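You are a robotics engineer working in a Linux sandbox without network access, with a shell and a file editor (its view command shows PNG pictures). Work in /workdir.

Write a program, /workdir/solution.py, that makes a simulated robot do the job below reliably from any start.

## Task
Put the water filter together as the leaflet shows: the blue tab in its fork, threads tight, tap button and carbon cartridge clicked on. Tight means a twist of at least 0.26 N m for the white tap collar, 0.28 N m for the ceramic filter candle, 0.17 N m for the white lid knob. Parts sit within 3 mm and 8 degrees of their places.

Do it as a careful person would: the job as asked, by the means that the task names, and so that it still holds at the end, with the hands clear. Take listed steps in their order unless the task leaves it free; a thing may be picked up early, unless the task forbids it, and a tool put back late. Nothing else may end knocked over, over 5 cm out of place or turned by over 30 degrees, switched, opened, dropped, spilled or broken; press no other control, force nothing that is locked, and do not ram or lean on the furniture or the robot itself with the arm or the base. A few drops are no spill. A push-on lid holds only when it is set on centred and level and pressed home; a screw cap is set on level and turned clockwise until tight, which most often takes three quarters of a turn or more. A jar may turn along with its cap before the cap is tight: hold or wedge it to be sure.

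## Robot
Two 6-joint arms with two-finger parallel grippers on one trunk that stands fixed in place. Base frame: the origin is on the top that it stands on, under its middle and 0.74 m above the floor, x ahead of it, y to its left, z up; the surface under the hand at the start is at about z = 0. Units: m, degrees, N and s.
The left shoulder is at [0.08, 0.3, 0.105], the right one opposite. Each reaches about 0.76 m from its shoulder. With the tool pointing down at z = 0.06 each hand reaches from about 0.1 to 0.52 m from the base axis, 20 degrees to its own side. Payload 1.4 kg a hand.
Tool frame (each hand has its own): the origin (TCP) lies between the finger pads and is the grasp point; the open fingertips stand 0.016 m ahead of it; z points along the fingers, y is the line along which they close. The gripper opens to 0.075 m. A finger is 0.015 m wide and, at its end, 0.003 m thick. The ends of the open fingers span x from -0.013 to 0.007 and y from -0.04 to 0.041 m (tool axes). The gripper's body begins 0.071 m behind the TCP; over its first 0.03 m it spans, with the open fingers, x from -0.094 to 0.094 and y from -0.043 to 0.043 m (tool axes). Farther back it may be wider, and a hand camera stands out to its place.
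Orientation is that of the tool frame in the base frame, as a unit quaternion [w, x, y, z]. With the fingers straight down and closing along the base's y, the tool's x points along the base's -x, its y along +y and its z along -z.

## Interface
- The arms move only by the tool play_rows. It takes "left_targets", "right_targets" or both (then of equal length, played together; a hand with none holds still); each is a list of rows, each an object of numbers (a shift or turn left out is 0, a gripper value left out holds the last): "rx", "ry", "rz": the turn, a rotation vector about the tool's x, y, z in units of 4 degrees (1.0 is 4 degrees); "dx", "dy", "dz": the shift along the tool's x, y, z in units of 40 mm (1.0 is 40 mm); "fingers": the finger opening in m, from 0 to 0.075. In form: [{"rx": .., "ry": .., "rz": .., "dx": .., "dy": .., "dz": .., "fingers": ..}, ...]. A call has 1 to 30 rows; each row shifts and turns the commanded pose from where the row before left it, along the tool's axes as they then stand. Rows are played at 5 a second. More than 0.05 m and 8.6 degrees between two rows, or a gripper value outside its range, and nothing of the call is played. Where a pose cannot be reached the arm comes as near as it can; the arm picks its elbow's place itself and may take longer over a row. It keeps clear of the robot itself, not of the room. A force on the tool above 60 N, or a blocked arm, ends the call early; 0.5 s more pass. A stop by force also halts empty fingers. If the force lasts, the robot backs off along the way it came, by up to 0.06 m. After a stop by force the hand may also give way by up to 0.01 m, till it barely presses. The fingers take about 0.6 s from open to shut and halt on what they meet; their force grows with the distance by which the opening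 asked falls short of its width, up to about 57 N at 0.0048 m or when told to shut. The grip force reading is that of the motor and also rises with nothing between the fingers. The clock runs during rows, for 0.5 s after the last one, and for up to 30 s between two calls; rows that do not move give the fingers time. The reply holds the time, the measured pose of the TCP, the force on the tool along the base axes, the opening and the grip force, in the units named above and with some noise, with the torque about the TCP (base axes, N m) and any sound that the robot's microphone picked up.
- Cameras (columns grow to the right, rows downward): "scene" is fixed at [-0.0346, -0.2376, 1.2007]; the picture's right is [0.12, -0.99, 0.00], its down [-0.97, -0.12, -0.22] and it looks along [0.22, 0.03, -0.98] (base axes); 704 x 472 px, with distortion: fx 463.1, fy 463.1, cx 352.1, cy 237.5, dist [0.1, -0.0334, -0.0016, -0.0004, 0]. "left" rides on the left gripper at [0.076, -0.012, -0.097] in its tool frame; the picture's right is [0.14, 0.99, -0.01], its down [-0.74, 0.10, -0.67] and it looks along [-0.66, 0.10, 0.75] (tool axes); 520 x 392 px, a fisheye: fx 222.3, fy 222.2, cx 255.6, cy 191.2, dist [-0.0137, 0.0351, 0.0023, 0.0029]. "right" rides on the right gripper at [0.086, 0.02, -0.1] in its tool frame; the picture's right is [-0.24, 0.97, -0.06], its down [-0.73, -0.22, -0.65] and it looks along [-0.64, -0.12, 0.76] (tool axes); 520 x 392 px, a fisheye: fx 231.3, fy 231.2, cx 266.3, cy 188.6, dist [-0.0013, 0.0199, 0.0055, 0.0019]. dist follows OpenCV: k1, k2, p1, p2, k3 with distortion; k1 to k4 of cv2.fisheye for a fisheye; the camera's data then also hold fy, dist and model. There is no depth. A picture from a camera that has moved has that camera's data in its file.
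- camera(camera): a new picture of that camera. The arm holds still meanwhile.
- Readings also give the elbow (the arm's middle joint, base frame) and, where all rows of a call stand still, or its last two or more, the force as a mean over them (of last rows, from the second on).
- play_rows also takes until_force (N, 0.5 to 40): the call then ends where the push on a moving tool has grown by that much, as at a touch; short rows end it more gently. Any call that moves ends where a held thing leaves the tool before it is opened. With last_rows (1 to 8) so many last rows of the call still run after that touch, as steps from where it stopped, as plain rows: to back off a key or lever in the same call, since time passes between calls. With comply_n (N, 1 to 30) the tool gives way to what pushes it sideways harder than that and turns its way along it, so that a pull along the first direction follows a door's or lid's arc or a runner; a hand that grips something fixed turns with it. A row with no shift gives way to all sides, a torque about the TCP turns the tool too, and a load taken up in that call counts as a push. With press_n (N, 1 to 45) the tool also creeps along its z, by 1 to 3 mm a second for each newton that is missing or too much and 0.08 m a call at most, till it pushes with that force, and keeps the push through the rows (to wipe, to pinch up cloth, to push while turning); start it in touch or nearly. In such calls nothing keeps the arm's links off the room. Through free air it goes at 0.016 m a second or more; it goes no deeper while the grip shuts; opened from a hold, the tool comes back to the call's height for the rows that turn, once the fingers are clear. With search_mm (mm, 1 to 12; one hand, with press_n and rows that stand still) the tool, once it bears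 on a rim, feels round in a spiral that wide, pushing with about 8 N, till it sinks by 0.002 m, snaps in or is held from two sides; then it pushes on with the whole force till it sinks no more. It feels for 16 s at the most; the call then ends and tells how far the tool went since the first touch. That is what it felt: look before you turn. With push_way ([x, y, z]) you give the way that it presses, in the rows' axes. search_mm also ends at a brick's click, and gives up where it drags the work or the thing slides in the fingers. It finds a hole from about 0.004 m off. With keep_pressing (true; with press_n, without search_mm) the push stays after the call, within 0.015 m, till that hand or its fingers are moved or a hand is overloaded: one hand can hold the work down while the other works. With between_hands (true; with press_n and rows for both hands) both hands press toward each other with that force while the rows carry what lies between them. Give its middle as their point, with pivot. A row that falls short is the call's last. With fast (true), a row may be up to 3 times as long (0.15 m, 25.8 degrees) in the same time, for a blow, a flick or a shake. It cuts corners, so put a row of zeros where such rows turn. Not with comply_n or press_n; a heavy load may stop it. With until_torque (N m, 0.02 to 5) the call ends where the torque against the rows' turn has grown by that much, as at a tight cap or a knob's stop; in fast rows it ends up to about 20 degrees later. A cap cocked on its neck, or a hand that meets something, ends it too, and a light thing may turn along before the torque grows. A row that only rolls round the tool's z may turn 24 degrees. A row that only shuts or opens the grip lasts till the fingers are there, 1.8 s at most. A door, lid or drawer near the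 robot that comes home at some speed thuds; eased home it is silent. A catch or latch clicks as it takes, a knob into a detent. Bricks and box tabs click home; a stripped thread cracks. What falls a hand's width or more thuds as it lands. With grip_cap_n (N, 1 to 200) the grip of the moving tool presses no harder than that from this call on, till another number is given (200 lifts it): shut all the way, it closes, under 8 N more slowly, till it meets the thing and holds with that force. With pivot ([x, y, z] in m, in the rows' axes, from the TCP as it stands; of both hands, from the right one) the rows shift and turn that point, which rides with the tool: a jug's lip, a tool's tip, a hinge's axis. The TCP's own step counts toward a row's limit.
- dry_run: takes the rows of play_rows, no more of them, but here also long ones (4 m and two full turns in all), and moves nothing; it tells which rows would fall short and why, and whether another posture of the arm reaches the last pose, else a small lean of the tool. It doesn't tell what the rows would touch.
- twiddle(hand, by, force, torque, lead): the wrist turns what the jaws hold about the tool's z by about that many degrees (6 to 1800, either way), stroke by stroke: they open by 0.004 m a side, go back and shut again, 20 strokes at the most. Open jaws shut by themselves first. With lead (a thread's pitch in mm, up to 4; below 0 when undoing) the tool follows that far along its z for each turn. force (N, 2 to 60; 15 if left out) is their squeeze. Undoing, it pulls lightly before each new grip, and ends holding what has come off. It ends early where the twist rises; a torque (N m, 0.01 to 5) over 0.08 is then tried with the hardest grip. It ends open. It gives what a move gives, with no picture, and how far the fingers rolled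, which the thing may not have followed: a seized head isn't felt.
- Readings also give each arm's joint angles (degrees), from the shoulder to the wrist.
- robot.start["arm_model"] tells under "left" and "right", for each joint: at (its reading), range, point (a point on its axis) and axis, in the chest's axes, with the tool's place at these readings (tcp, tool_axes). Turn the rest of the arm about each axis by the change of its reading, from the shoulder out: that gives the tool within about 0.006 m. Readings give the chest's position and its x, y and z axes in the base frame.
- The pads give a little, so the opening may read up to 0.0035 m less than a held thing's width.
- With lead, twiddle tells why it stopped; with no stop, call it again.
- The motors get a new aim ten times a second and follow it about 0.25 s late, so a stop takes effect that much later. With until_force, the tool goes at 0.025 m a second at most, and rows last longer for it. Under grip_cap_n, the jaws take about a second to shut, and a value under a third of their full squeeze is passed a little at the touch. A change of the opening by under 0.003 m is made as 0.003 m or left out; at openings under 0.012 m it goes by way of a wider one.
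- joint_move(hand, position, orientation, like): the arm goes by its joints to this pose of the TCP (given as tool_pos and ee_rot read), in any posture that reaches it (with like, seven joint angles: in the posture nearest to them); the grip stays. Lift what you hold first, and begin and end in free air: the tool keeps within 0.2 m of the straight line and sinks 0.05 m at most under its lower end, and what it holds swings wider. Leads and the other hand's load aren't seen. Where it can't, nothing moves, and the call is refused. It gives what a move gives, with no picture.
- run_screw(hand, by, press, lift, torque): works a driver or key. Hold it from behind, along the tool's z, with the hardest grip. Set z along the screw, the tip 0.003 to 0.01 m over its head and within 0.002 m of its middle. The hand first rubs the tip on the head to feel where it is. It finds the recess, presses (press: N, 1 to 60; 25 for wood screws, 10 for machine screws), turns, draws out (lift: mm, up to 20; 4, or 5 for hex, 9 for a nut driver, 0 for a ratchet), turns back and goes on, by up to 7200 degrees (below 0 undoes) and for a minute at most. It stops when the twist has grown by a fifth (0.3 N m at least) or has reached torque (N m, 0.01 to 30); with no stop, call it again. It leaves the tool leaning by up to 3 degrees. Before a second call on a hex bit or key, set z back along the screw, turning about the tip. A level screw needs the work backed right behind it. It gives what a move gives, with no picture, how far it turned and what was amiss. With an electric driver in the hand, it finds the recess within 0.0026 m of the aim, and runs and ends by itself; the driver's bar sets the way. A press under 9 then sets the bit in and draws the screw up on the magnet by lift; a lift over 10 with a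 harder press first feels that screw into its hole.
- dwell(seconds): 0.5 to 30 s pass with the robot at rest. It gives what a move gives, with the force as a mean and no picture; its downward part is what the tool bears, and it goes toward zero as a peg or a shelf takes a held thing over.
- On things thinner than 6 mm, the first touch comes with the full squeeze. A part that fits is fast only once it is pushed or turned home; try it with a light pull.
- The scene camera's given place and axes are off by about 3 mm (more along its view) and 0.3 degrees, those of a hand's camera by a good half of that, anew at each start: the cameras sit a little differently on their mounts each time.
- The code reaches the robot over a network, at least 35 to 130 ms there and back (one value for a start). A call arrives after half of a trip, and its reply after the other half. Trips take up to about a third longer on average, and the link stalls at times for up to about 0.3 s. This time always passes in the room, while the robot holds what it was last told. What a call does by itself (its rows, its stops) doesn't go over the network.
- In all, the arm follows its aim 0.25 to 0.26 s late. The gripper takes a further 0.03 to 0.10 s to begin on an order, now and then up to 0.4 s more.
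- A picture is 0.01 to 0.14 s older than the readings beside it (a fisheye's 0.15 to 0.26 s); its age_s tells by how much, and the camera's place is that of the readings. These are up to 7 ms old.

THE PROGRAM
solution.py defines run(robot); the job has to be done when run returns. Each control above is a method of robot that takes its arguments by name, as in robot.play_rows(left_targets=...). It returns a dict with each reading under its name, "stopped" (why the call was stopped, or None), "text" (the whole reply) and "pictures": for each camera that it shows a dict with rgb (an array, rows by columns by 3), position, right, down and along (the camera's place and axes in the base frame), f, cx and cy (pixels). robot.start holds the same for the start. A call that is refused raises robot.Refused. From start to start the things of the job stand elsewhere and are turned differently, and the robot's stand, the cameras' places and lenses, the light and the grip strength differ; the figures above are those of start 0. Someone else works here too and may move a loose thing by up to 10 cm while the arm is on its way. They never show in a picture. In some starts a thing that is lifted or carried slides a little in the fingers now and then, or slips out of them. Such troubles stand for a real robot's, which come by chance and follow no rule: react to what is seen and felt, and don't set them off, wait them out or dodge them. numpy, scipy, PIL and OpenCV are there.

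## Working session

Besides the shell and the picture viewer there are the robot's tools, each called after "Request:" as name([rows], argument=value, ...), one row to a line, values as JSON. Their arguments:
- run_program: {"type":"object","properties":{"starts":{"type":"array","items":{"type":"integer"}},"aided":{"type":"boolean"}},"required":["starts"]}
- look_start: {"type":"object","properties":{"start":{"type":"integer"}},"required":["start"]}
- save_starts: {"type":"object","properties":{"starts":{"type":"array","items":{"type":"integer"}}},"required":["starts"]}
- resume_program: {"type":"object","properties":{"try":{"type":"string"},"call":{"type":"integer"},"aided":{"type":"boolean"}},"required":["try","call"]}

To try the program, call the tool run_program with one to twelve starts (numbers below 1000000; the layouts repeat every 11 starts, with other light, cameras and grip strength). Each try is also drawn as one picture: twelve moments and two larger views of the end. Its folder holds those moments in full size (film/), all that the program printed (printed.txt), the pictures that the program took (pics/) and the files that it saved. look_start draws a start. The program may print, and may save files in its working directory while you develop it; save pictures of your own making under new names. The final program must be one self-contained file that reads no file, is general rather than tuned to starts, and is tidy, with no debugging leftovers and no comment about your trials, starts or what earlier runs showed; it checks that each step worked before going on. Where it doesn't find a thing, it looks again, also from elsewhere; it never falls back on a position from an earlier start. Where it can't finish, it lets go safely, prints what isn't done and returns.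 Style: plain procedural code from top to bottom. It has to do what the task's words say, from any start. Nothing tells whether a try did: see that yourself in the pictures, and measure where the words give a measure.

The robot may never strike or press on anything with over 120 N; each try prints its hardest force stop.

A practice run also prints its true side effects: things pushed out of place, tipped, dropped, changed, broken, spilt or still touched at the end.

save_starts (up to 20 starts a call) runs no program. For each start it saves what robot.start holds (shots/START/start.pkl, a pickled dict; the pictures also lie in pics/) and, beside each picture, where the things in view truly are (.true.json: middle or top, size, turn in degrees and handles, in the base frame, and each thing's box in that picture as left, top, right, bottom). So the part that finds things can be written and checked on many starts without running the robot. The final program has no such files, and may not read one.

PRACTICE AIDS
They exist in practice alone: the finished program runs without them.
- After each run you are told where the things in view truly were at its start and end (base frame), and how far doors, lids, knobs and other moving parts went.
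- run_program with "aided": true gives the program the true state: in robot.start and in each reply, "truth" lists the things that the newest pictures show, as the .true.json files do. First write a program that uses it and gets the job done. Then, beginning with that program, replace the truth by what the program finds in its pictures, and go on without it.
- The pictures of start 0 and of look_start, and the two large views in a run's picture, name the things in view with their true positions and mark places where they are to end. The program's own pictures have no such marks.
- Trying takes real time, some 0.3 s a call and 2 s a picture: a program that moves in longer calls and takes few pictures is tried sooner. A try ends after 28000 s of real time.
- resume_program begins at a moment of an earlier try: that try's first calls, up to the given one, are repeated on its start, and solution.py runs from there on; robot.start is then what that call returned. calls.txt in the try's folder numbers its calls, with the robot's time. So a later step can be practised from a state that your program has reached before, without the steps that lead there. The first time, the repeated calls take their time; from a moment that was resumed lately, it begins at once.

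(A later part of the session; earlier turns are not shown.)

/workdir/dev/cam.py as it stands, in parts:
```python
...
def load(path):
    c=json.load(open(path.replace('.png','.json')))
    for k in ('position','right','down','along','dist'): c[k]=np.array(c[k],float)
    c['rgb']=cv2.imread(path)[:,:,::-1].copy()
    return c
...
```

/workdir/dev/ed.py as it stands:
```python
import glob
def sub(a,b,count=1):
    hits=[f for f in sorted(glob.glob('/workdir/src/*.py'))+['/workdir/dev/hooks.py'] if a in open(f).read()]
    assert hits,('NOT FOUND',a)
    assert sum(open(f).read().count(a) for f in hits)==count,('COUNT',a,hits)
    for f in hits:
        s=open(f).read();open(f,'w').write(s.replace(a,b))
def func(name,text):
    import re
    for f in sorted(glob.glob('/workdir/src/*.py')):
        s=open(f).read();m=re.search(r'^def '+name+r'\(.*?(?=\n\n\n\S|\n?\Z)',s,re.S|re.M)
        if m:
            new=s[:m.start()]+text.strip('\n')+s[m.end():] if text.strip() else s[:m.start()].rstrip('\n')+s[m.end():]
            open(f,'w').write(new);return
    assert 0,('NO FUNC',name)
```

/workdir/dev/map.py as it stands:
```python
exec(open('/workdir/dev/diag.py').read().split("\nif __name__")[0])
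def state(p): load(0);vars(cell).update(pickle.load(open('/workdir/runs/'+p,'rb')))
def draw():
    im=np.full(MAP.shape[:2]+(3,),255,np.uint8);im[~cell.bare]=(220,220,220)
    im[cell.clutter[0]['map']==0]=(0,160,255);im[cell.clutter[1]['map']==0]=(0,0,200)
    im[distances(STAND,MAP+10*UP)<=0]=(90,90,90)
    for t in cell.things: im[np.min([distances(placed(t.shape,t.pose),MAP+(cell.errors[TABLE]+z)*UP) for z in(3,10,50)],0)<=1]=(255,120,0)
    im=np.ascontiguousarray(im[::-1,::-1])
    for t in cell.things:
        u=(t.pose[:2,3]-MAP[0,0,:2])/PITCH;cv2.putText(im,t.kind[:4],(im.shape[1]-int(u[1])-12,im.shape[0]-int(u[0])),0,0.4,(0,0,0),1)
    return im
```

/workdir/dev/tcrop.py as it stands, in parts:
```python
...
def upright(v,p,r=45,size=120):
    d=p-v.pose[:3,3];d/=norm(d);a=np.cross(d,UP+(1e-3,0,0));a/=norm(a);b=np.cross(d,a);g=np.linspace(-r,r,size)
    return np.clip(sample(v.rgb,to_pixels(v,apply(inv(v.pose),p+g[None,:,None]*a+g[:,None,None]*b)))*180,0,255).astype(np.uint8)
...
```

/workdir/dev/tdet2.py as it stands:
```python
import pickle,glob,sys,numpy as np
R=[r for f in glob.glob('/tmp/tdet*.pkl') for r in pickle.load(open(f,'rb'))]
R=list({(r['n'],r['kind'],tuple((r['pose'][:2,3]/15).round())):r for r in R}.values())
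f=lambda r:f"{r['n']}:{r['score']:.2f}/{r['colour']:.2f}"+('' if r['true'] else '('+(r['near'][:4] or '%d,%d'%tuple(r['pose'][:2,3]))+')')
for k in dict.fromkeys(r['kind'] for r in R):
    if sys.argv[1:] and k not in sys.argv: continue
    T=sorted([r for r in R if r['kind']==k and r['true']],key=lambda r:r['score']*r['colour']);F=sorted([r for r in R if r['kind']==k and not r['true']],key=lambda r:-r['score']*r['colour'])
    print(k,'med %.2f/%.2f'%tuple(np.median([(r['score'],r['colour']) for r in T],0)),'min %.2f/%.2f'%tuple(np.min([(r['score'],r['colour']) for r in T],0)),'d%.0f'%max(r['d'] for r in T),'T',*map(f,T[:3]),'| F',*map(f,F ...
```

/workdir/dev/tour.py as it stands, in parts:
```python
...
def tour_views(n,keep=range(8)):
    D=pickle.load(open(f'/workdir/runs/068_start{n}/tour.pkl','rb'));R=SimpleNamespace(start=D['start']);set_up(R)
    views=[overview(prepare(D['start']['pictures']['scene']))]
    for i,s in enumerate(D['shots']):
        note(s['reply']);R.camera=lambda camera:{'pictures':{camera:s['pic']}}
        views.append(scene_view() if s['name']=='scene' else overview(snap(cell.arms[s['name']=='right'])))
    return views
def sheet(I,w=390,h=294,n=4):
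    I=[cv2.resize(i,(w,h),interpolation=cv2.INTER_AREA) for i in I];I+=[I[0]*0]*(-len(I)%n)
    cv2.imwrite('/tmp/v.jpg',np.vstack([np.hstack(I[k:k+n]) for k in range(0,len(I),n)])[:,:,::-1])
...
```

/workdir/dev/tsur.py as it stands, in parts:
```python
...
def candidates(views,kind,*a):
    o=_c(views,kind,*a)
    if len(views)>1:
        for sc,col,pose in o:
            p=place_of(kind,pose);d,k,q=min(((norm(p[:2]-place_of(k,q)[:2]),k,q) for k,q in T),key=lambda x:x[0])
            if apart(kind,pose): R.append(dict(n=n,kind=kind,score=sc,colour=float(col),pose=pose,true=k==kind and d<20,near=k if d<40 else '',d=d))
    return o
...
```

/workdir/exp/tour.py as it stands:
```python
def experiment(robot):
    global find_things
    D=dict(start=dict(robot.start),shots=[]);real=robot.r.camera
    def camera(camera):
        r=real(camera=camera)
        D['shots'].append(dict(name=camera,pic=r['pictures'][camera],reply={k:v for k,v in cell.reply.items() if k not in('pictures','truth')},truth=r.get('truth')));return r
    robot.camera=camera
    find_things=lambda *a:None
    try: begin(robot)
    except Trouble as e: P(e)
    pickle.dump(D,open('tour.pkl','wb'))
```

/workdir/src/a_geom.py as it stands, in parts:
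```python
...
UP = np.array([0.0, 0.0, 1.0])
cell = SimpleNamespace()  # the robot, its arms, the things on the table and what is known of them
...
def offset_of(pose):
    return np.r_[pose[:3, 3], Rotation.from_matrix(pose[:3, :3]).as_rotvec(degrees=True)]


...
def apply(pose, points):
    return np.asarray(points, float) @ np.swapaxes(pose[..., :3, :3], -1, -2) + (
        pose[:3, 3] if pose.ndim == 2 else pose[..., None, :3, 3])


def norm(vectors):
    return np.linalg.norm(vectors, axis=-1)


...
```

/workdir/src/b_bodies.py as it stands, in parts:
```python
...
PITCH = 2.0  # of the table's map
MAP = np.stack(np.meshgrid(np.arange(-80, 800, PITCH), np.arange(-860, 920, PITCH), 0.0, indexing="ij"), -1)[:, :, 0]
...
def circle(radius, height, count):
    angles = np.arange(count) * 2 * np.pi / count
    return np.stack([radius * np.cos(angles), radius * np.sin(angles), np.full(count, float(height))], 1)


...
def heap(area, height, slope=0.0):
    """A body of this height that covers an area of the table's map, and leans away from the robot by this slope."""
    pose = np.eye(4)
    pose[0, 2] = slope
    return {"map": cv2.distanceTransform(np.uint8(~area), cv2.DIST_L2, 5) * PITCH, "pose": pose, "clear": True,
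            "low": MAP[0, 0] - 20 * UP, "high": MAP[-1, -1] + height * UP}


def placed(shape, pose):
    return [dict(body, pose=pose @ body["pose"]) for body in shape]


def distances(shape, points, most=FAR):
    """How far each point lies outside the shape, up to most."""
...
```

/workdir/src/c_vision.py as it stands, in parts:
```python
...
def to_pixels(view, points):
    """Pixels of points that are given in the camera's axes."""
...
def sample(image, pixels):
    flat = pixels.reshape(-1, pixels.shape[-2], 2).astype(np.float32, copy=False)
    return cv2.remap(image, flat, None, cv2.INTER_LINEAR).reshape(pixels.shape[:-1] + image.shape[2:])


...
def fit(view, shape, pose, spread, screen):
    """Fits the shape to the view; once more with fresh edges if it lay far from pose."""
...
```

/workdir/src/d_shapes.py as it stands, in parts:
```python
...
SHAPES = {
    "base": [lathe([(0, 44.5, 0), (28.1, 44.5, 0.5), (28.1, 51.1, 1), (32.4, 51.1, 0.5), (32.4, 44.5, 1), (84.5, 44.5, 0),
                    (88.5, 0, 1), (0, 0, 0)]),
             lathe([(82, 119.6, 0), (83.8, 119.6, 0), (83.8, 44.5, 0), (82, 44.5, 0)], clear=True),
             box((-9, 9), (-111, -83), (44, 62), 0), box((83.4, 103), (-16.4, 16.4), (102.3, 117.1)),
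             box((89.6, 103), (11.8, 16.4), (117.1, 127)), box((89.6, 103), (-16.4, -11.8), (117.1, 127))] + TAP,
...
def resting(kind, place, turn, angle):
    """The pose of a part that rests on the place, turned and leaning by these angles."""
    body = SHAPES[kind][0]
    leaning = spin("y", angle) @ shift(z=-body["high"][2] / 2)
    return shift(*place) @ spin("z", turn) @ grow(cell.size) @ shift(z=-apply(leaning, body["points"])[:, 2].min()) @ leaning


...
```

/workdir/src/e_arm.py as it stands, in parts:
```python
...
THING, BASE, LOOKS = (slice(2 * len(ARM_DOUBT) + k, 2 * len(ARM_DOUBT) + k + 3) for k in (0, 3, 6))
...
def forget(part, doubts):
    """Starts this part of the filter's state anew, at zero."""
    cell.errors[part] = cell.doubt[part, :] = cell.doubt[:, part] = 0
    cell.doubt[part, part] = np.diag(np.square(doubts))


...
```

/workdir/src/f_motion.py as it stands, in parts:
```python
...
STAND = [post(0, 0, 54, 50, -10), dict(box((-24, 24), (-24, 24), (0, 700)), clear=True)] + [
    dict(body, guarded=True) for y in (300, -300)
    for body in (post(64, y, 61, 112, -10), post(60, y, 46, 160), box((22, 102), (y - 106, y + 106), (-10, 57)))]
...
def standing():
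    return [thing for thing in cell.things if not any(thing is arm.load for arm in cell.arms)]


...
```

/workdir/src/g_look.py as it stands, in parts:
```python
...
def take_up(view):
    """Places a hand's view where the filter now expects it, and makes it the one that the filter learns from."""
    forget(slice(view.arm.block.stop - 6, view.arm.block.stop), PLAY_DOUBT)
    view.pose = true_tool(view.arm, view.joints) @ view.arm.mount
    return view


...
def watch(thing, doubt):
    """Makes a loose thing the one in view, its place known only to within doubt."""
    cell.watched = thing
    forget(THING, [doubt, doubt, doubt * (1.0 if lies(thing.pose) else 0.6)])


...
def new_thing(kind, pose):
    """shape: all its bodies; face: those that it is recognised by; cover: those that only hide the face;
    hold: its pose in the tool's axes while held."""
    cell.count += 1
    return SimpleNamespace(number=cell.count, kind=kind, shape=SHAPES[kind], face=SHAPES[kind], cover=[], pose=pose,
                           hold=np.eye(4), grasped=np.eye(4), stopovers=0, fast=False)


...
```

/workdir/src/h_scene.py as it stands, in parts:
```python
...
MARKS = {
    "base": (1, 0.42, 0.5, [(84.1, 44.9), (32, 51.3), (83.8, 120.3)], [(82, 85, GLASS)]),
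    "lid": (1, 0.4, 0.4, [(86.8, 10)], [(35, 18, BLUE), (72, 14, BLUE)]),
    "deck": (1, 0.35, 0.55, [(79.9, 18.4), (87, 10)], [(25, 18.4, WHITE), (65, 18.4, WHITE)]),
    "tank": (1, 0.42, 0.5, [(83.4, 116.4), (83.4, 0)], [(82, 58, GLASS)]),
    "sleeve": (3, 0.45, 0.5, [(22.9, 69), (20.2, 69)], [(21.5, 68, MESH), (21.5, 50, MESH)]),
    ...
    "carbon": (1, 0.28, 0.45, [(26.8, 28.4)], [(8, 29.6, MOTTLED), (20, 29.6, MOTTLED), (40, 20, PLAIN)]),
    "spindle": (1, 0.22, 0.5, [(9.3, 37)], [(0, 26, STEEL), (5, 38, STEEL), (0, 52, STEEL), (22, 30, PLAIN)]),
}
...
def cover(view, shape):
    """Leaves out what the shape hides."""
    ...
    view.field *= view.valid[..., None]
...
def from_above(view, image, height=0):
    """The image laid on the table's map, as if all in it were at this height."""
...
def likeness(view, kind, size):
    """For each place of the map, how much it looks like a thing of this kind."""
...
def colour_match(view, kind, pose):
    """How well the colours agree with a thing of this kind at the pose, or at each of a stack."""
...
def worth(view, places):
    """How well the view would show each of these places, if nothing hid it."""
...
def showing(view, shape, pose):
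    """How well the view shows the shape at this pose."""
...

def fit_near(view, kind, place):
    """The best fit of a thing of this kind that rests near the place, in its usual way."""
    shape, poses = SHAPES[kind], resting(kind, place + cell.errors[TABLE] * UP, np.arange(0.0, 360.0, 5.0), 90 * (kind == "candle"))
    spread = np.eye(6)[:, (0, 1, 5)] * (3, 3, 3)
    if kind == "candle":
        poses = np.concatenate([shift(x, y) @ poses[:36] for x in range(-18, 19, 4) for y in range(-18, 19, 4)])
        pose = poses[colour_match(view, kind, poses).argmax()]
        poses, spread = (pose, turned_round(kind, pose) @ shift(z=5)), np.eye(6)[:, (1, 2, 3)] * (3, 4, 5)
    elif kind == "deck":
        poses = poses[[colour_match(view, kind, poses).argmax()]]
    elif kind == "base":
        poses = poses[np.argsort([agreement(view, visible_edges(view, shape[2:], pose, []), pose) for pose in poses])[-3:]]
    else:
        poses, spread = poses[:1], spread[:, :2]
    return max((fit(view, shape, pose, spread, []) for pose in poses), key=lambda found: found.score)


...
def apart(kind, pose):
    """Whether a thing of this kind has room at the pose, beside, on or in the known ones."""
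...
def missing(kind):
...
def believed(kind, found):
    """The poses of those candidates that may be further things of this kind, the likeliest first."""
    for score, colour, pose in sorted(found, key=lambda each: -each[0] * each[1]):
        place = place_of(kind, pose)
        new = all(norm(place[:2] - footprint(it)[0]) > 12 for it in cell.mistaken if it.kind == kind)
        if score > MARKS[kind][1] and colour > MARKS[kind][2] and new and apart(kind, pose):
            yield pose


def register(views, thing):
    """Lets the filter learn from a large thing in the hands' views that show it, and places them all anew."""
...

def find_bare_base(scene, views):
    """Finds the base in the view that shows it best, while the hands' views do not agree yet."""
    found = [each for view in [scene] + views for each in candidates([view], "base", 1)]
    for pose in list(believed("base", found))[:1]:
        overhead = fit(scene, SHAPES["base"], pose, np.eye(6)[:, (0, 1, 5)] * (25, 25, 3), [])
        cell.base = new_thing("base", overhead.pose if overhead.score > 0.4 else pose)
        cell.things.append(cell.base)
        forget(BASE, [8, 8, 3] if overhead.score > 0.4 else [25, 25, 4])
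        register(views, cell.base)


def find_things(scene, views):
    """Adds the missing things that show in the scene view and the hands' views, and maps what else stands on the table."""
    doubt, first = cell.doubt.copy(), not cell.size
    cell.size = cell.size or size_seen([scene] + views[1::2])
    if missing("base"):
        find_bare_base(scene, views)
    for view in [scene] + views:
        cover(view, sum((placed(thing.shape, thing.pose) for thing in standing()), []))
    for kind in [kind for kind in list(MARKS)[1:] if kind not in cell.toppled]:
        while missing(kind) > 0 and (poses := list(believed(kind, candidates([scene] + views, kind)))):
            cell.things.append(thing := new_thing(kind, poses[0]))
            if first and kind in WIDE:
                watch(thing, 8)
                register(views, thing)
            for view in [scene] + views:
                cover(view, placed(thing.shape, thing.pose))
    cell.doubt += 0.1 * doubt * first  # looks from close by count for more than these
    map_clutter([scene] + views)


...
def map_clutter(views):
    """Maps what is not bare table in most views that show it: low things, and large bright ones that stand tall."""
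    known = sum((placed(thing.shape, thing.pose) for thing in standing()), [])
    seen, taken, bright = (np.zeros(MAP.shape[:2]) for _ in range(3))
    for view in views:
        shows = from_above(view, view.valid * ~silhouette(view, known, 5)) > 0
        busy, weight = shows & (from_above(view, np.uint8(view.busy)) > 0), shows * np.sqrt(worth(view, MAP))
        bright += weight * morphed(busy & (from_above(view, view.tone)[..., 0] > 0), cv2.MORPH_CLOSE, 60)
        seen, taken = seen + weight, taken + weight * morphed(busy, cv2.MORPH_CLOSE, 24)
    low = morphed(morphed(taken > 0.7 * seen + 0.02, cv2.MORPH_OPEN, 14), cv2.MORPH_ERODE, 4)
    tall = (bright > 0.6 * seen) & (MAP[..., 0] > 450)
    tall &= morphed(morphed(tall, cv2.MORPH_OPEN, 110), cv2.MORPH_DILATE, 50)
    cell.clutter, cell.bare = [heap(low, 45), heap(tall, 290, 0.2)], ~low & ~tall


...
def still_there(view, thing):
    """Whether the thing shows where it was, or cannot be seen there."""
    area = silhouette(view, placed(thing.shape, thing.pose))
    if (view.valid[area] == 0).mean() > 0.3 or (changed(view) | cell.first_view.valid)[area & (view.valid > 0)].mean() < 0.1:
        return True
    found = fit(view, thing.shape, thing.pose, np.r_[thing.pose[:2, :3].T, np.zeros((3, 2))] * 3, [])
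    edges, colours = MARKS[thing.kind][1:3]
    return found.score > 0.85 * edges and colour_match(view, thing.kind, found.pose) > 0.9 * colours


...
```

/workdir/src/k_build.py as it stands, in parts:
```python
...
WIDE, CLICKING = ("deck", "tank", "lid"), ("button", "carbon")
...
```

View /tmp/v.jpg

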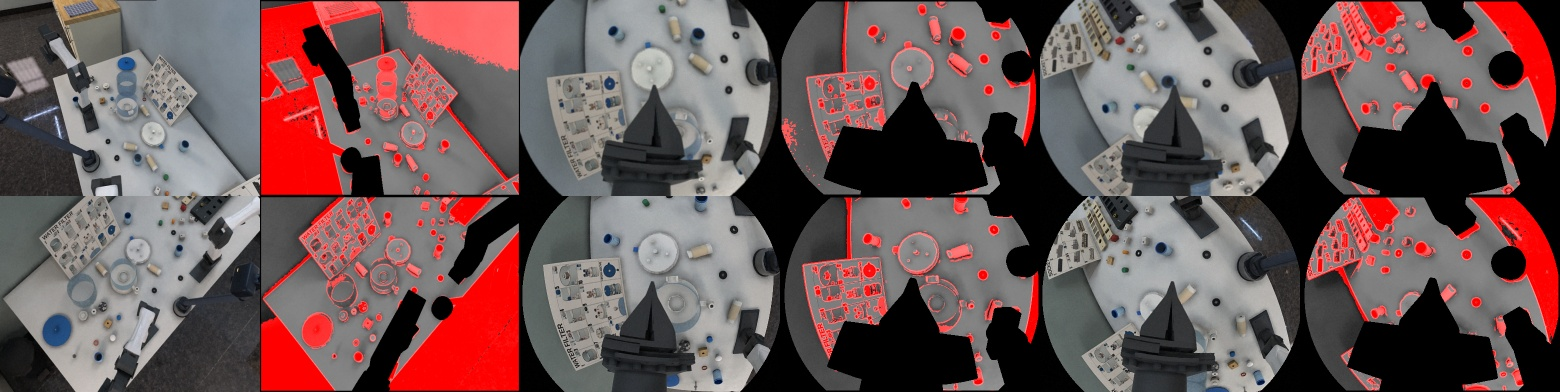

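```bash
cd /workdir; cat > /tmp/e.py <<'E'
exec(open('/workdir/dev/ed.py').read())
func('find_bare_base','''
def find_bare_base(scene, views):
    """Finds the base in each view by itself, since the views do not agree well yet, and takes the pose that most bear out."""
    found = [(score, pose) for view in [scene] + views for score, _, pose in candidates([view], "base", 1)
             if score > MARKS["base"][1] and showing(view, SHAPES["base"], pose) > 0.008]

    def support(pose):
        return sum(score * np.exp(-norm(offset_of(inv(pose) @ each) / (70, 70, 70, 20, 20, 20)) ** 2) for score, each in found)

    if found:
        pose = max(found, key=lambda each: each[0] * support(each[1]))[1]
        overhead = fit(scene, SHAPES["base"], pose, np.eye(6)[:, (0, 1, 5)] * (25, 25, 3), [])
        cell.base = new_thing("base", overhead.pose if overhead.score > 0.4 else pose)
        cell.things.append(cell.base)
        forget(BASE, [8, 8, 3] if overhead.score > 0.4 else [25, 25, 4])
        register(views, cell.base)
''')
sub("view.tone)[..., 0] > 0), cv2.MORPH_CLOSE, 60)","view.tone)[..., 0] > -0.7), cv2.MORPH_CLOSE, 70)")
sub('''    tall = (bright > 0.6 * seen)''','''    low &= distances(STAND, MAP) > 22
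    tall = (bright > 0.6 * seen)''')
sub("and new and apart(kind, pose):","and new and apart(kind, pose) and distances(cell.clutter[1:], place - (30, 0, 0)) > 0:")
sub('''    for kind in [kind for kind in list(MARKS)[1:] if kind not in cell.toppled]:
        while missing(kind) > 0 and (poses := list(believed(kind, candidates([scene] + views, kind)))):
            cell.things.append(thing := new_thing(kind, poses[0]))
            if first and kind in WIDE:
                watch(thing, 8)
                register(views, thing)
            for view in [scene] + views:
                cover(view, placed(thing.shape, thing.pose))
    cell.doubt += 0.1 * doubt * first  # looks from close by count for more than these
    map_clutter([scene] + views)
''','''    for kind in list(MARKS)[1:]:
        for pose in believed(kind, candidates([scene] + views, kind)) if missing(kind) and kind not in cell.toppled else ():
            cell.things.append(thing := new_thing(kind, pose))
            if first and kind in WIDE:
                watch(thing, 8)
                register(views, thing)
            for view in [scene] + views:
                cover(view, placed(thing.shape, thing.pose))
        if kind in ("tank", "spindle"):  # the last of the large parts, and of all
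            map_clutter([scene] + views)
    cell.doubt += 0.1 * doubt * first  # later looks from close by count for more than these
''')
sub("doubt, first = cell.doubt.copy(), not cell.size","doubt, first, cell.clutter = cell.doubt.copy(), not cell.size, []")
sub("if score > MARKS[kind][1] and colour > MARKS[kind][2] and new and apart(kind, pose) and distances(cell.clutter[1:], place - (30, 0, 0)) > 0:",
"""free = apart(kind, pose) and distances(cell.clutter[1:], place - (30, 0, 0)) > 0 and distances(STAND, place) > 0
        if missing(kind) > 0 and score > MARKS[kind][1] and colour > MARKS[kind][2] and new and free:""")
sub("np.uint8(~area), cv2.DIST_L2, 5) * PITCH","np.uint8(~area), cv2.DIST_L2, 5).clip(0, 999) * PITCH")
E
python3 /tmp/e.py; cat > /tmp/t10.py <<'E'
exec(open('/workdir/dev/tcrop.py').read().split("\nif __name__")[0])
I=[]
for n in (30,38,18):
    V=tour_views(n);cell.errors,cell.doubt,cell.things,cell.size=pickle.load(open(f'/tmp/sur{n}.pkl','rb'))
    for v in V[2:]: take_up(v);cover(v,sum((placed(t.shape,t.pose) for t in cell.things if t.kind!='spindle'),[]))
    R=sorted([r for r in pickle.load(open(f'/tmp/tdet{n}.pkl','rb')) if r['kind']=='spindle'],key=lambda r:-r['true']-r['score'])[:3]
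    for r in R:
        q=r['pose'];W=sorted(V[1:],key=lambda v:-showing(v,SHAPES['spindle'],q))[:8];F=[fit(v,SHAPES['spindle'],q,np.eye(6)[:,:2]*2,[]) for v in W]
        bz=[sample(np.float32(v.busy),to_pixels(v,apply(inv(v.pose)@f.pose,circle(17,20,24)))[None]).mean() for v,f in zip(W,F)]
        print(n,r['true'],np.array([f.score for f in F]),'%.2f'%np.mean([f.score for f in F]),'scatter %.1f'%np.std([f.pose[:2,3] for f in F],0).mean(),'busy %.2f'%np.mean(bz))
        I+=[upright(v,q[:3,3]+25*UP) for v in W[:4]]
sheet(I,100,100,12)
E
python3 /tmp/t10.py
```

```text
Traceback (most recent call last):
  File "/tmp/t10.py", line 6, in <module>
    R=sorted([r for r in pickle.load(open(f'/tmp/tdet{n}.pkl','rb')) if r['kind']=='spindle'],key=lambda r:-r['true']-r['score'])[:3]
      ~~~~~~^^^^^^^^^^^^^^^^^^^^^^^^^^^^^^^^^^^^^^^^^^^^^^^^^^^^^^^^^^^^^^^^^^^^^^^^^^^^^^^^^^^^^^^^^^^^^^^^^^^^^^^^^^^^^^^^^^^^^
  File "/tmp/t10.py", line 6, in <lambda>
    R=sorted([r for r in pickle.load(open(f'/tmp/tdet{n}.pkl','rb')) if r['kind']=='spindle'],key=lambda r:-r['true']-r['score'])[:3]
                                                                                                           ^^^^^^^^^^
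TypeError: The numpy boolean negative, the `-` operator, is not supported, use the `~` operator or the logical_not function instead.
```

View /tmp/v.jpg

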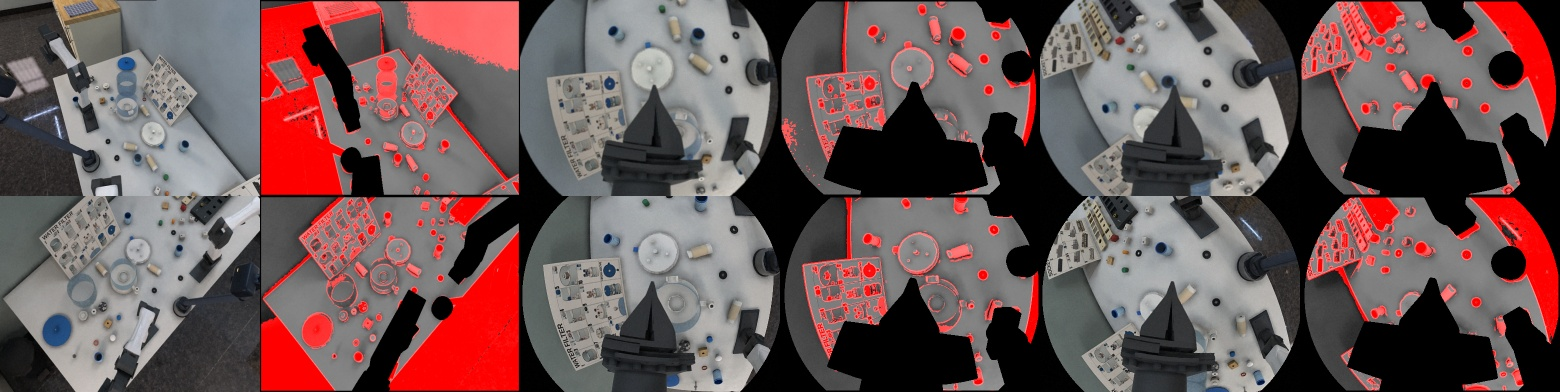

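```bash
cd /workdir; sed -i "s/-r\['true'\]-r/-int(r['true'])-r/" /tmp/t10.py; python3 /tmp/t10.py
```

```text
30 True [0.44 0.22 0.39 0.33 0.51 0.35 0.35 0.29] 0.36 scatter 1.5 busy 0.21
30 False [ 0.6   0.31  0.14  0.14  0.11 -0.02 -0.04 -0.1 ] 0.14 scatter 1.2 busy 0.51
30 False [0.42 0.17 0.13 0.21 0.26 0.07 0.37 0.22] 0.23 scatter 2.3 busy 0.60
38 True [0.47 0.45 0.47 0.46 0.44 0.38 0.64 0.  ] 0.41 scatter 0.9 busy 0.36
38 False [0.65 0.37 0.22 0.14 0.4  0.11 0.1  0.05] 0.25 scatter 2.4 busy 0.40
38 False [0.5  0.35 0.11 0.2  0.14 0.19 0.43 0.08] 0.25 scatter 2.4 busy 0.44
18 True [0.28 0.21 0.33 0.4  0.18 0.15 0.24 0.28] 0.26 scatter 0.7 busy 0.36
18 False [0.37 0.11 0.07 0.09 0.21 0.1  0.08 0.05] 0.14 scatter 3.2 busy 0.38
18 False [ 0.28  0.24  0.12  0.19  0.06  0.02  0.02 -0.02] 0.11 scatter 2.1 busy 0.36
```

```bash
cd /workdir; cat > /tmp/e.py <<'E'
exec(open('/workdir/dev/ed.py').read())
func('candidates','''
def appraise(views, kind, place):
    """Fits a thing of this kind near the place, in the views that show it best.
    Gives the agreement of its edges and of its colours over these views, and its pose."""
    weights = np.sqrt([showing(view, SHAPES[kind], resting(kind, place, 0, 90 * (kind == "candle"))) + 1e-9 for view in views])
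    some = [i for i in np.argsort(-weights)[:8] if weights[i] > 0.3 * weights.max()]
    pose = max((fit_near(views[i], kind, place) for i in some[:3]), key=lambda found: found.score).pose
    fits = [fit(views[i], SHAPES[kind], pose, sliding(pose, 2.2), []) for i in some]
    scores = [(found.score, colour_match(views[i], kind, found.pose)) for i, found in zip(some, fits)]
    return *np.average(scores, 0, weights[some]), np.median([found.pose for found in fits], 0)


def candidates(views, kind, most=7):
    """The appraisals of the places that look most like a thing of this kind."""
    weights = [worth(view, MAP) * cv2.blur(np.float32(from_above(view, view.valid, 12)), (15, 15)) ** 4 for view in views]
    alike = sum(weight * cv2.dilate(likeness(view, kind, cell.size), None, iterations=2 * (len(views) > 1))
                for view, weight in zip(views, weights)) / (sum(weights) + 1e-5)
    for place, radius in (footprint(it) for it in standing() if footprint(it)[1] < 60):
        alike[norm(MAP[..., :2] - place) < radius + 3] = -9
    alike[(distances(cell.clutter[1:], MAP - (30, 0, 0)) <= 0) | (distances(STAND, MAP) <= 0)] = -9
    best, found = alike.max(), []
    while len(found) < most and alike.max() > best - 0.7:
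        place = MAP[np.unravel_index(alike.argmax(), alike.shape)]
        alike[norm(MAP - place) < (50 if kind == "candle" else 1.3 * SHAPES[kind][0]["high"][0] + 12)] = -9
        found.append(appraise(views, kind, place))
    return found
''')
sub('''        free = apart(kind, pose) and distances(cell.clutter[1:], place - (30, 0, 0)) > 0 and distances(STAND, place) > 0
''','')
sub("and new and free:","and new and apart(kind, pose):")
sub("np.r_[thing.pose[:2, :3].T, np.zeros((3, 2))] * 3, [])","sliding(thing.pose, 4), [])")
sub('''def fit_near(view''','''def sliding(pose, doubt):
    """The spread of a fit that only slides a thing over the table."""
    return np.r_[pose[:2, :3].T, np.zeros((3, 2))] * doubt


def fit_near(view''')
sub('"spindle": (1, 0.22, 0.5,','"spindle": (1, 0.18, 0.5,')
E
python3 /tmp/e.py; export OMP_NUM_THREADS=1; (python3 dev/tsur.py 53 35 18 & python3 dev/tsur.py 42 38 30; wait) 2>&1; python3 dev/tdet2.py spindle carbon candle seal; python3 -c "
import cv2,numpy as np
I=[cv2.resize(cv2.imread(f'/tmp/map{n}.png'),(556,275),interpolation=cv2.INTER_AREA) for n in (53,35,18,42,38,30)]
cv2.imwrite('/tmp/v.jpg',np.vstack([np.hstack(I[k:k+3]) for k in range(0,6,3)]))"
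```

```text
53 152s size 0.981 missing [] med 4 knob7 spindle10 lid11
42 152s size 0.984 missing [] med 3 candle9 candle11 candle13
35 145s size 1.006 missing [] med 4 carbon8 lid8 collar10
38 146s size 0.994 missing [] med 2 candle6 candle6 candle6
30 140s size 0.988 missing [] med 2 candle8 candle10 candle17
18 148s size 0.992 missing [] med 1 candle5 knob7 spindle8
candle med 0.55/0.83 min 0.15/0.45 d17 T 59:0.15/0.45 36:0.18/0.54 54:0.20/0.50 | F 44:0.69/0.80(169,-432) 53:0.42/0.38(435,-588) 42:0.38/0.42(444,-595) 54:0.34/0.45(475,-497)
seal med 0.81/0.77 min 0.61/0.62 d5 T 53:0.61/0.76 42:0.69/0.76 35:0.73/0.76 | F 54:0.82/0.42(551,-461) 59:0.87/0.34(526,-573) 18:0.70/0.36(475,-559) 54:0.82/0.30(472,-535)
carbon med 0.61/0.67 min 0.47/0.60 d8 T 28:0.51/0.60 30:0.47/0.70 36:0.51/0.67 | F 45:0.54/0.47(24,25) 54:0.45/0.51(544,-471) 36:0.40/0.56(36,17) 44:0.55/0.40(253,-801)
spindle med 0.46/0.85 min 0.23/0.69 d10 T 18:0.23/0.69 53:0.26/0.75 42:0.35/0.71 | F 36:0.36/0.83(161,-514) 36:0.35/0.84(154,-640) 36:0.31/0.79(273,-502) 36:0.31/0.78(254,-628)
```

```bash
cd /workdir && ls && wc -l src/*.py && ls runs | tail -15
```

```text
__pycache__
dev
exp
old
pics
runs
shots
solution.py
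src
start0
    92 src/a_geom.py
   124 src/b_bodies.py
   172 src/c_vision.py
    91 src/d_shapes.py
   120 src/e_arm.py
   222 src/f_motion.py
   155 src/g_look.py
   353 src/h_scene.py
   249 src/i_plan.py
   100 src/i_search.py
   176 src/j_hands.py
   363 src/k_build.py
    96 src/z_run.py
  2313 total
067_start53
067_start54
067_start59
068_start18
068_start28
068_start30
068_start35
068_start36
068_start38
068_start42
068_start44
068_start45
068_start53
068_start54
068_start59
```

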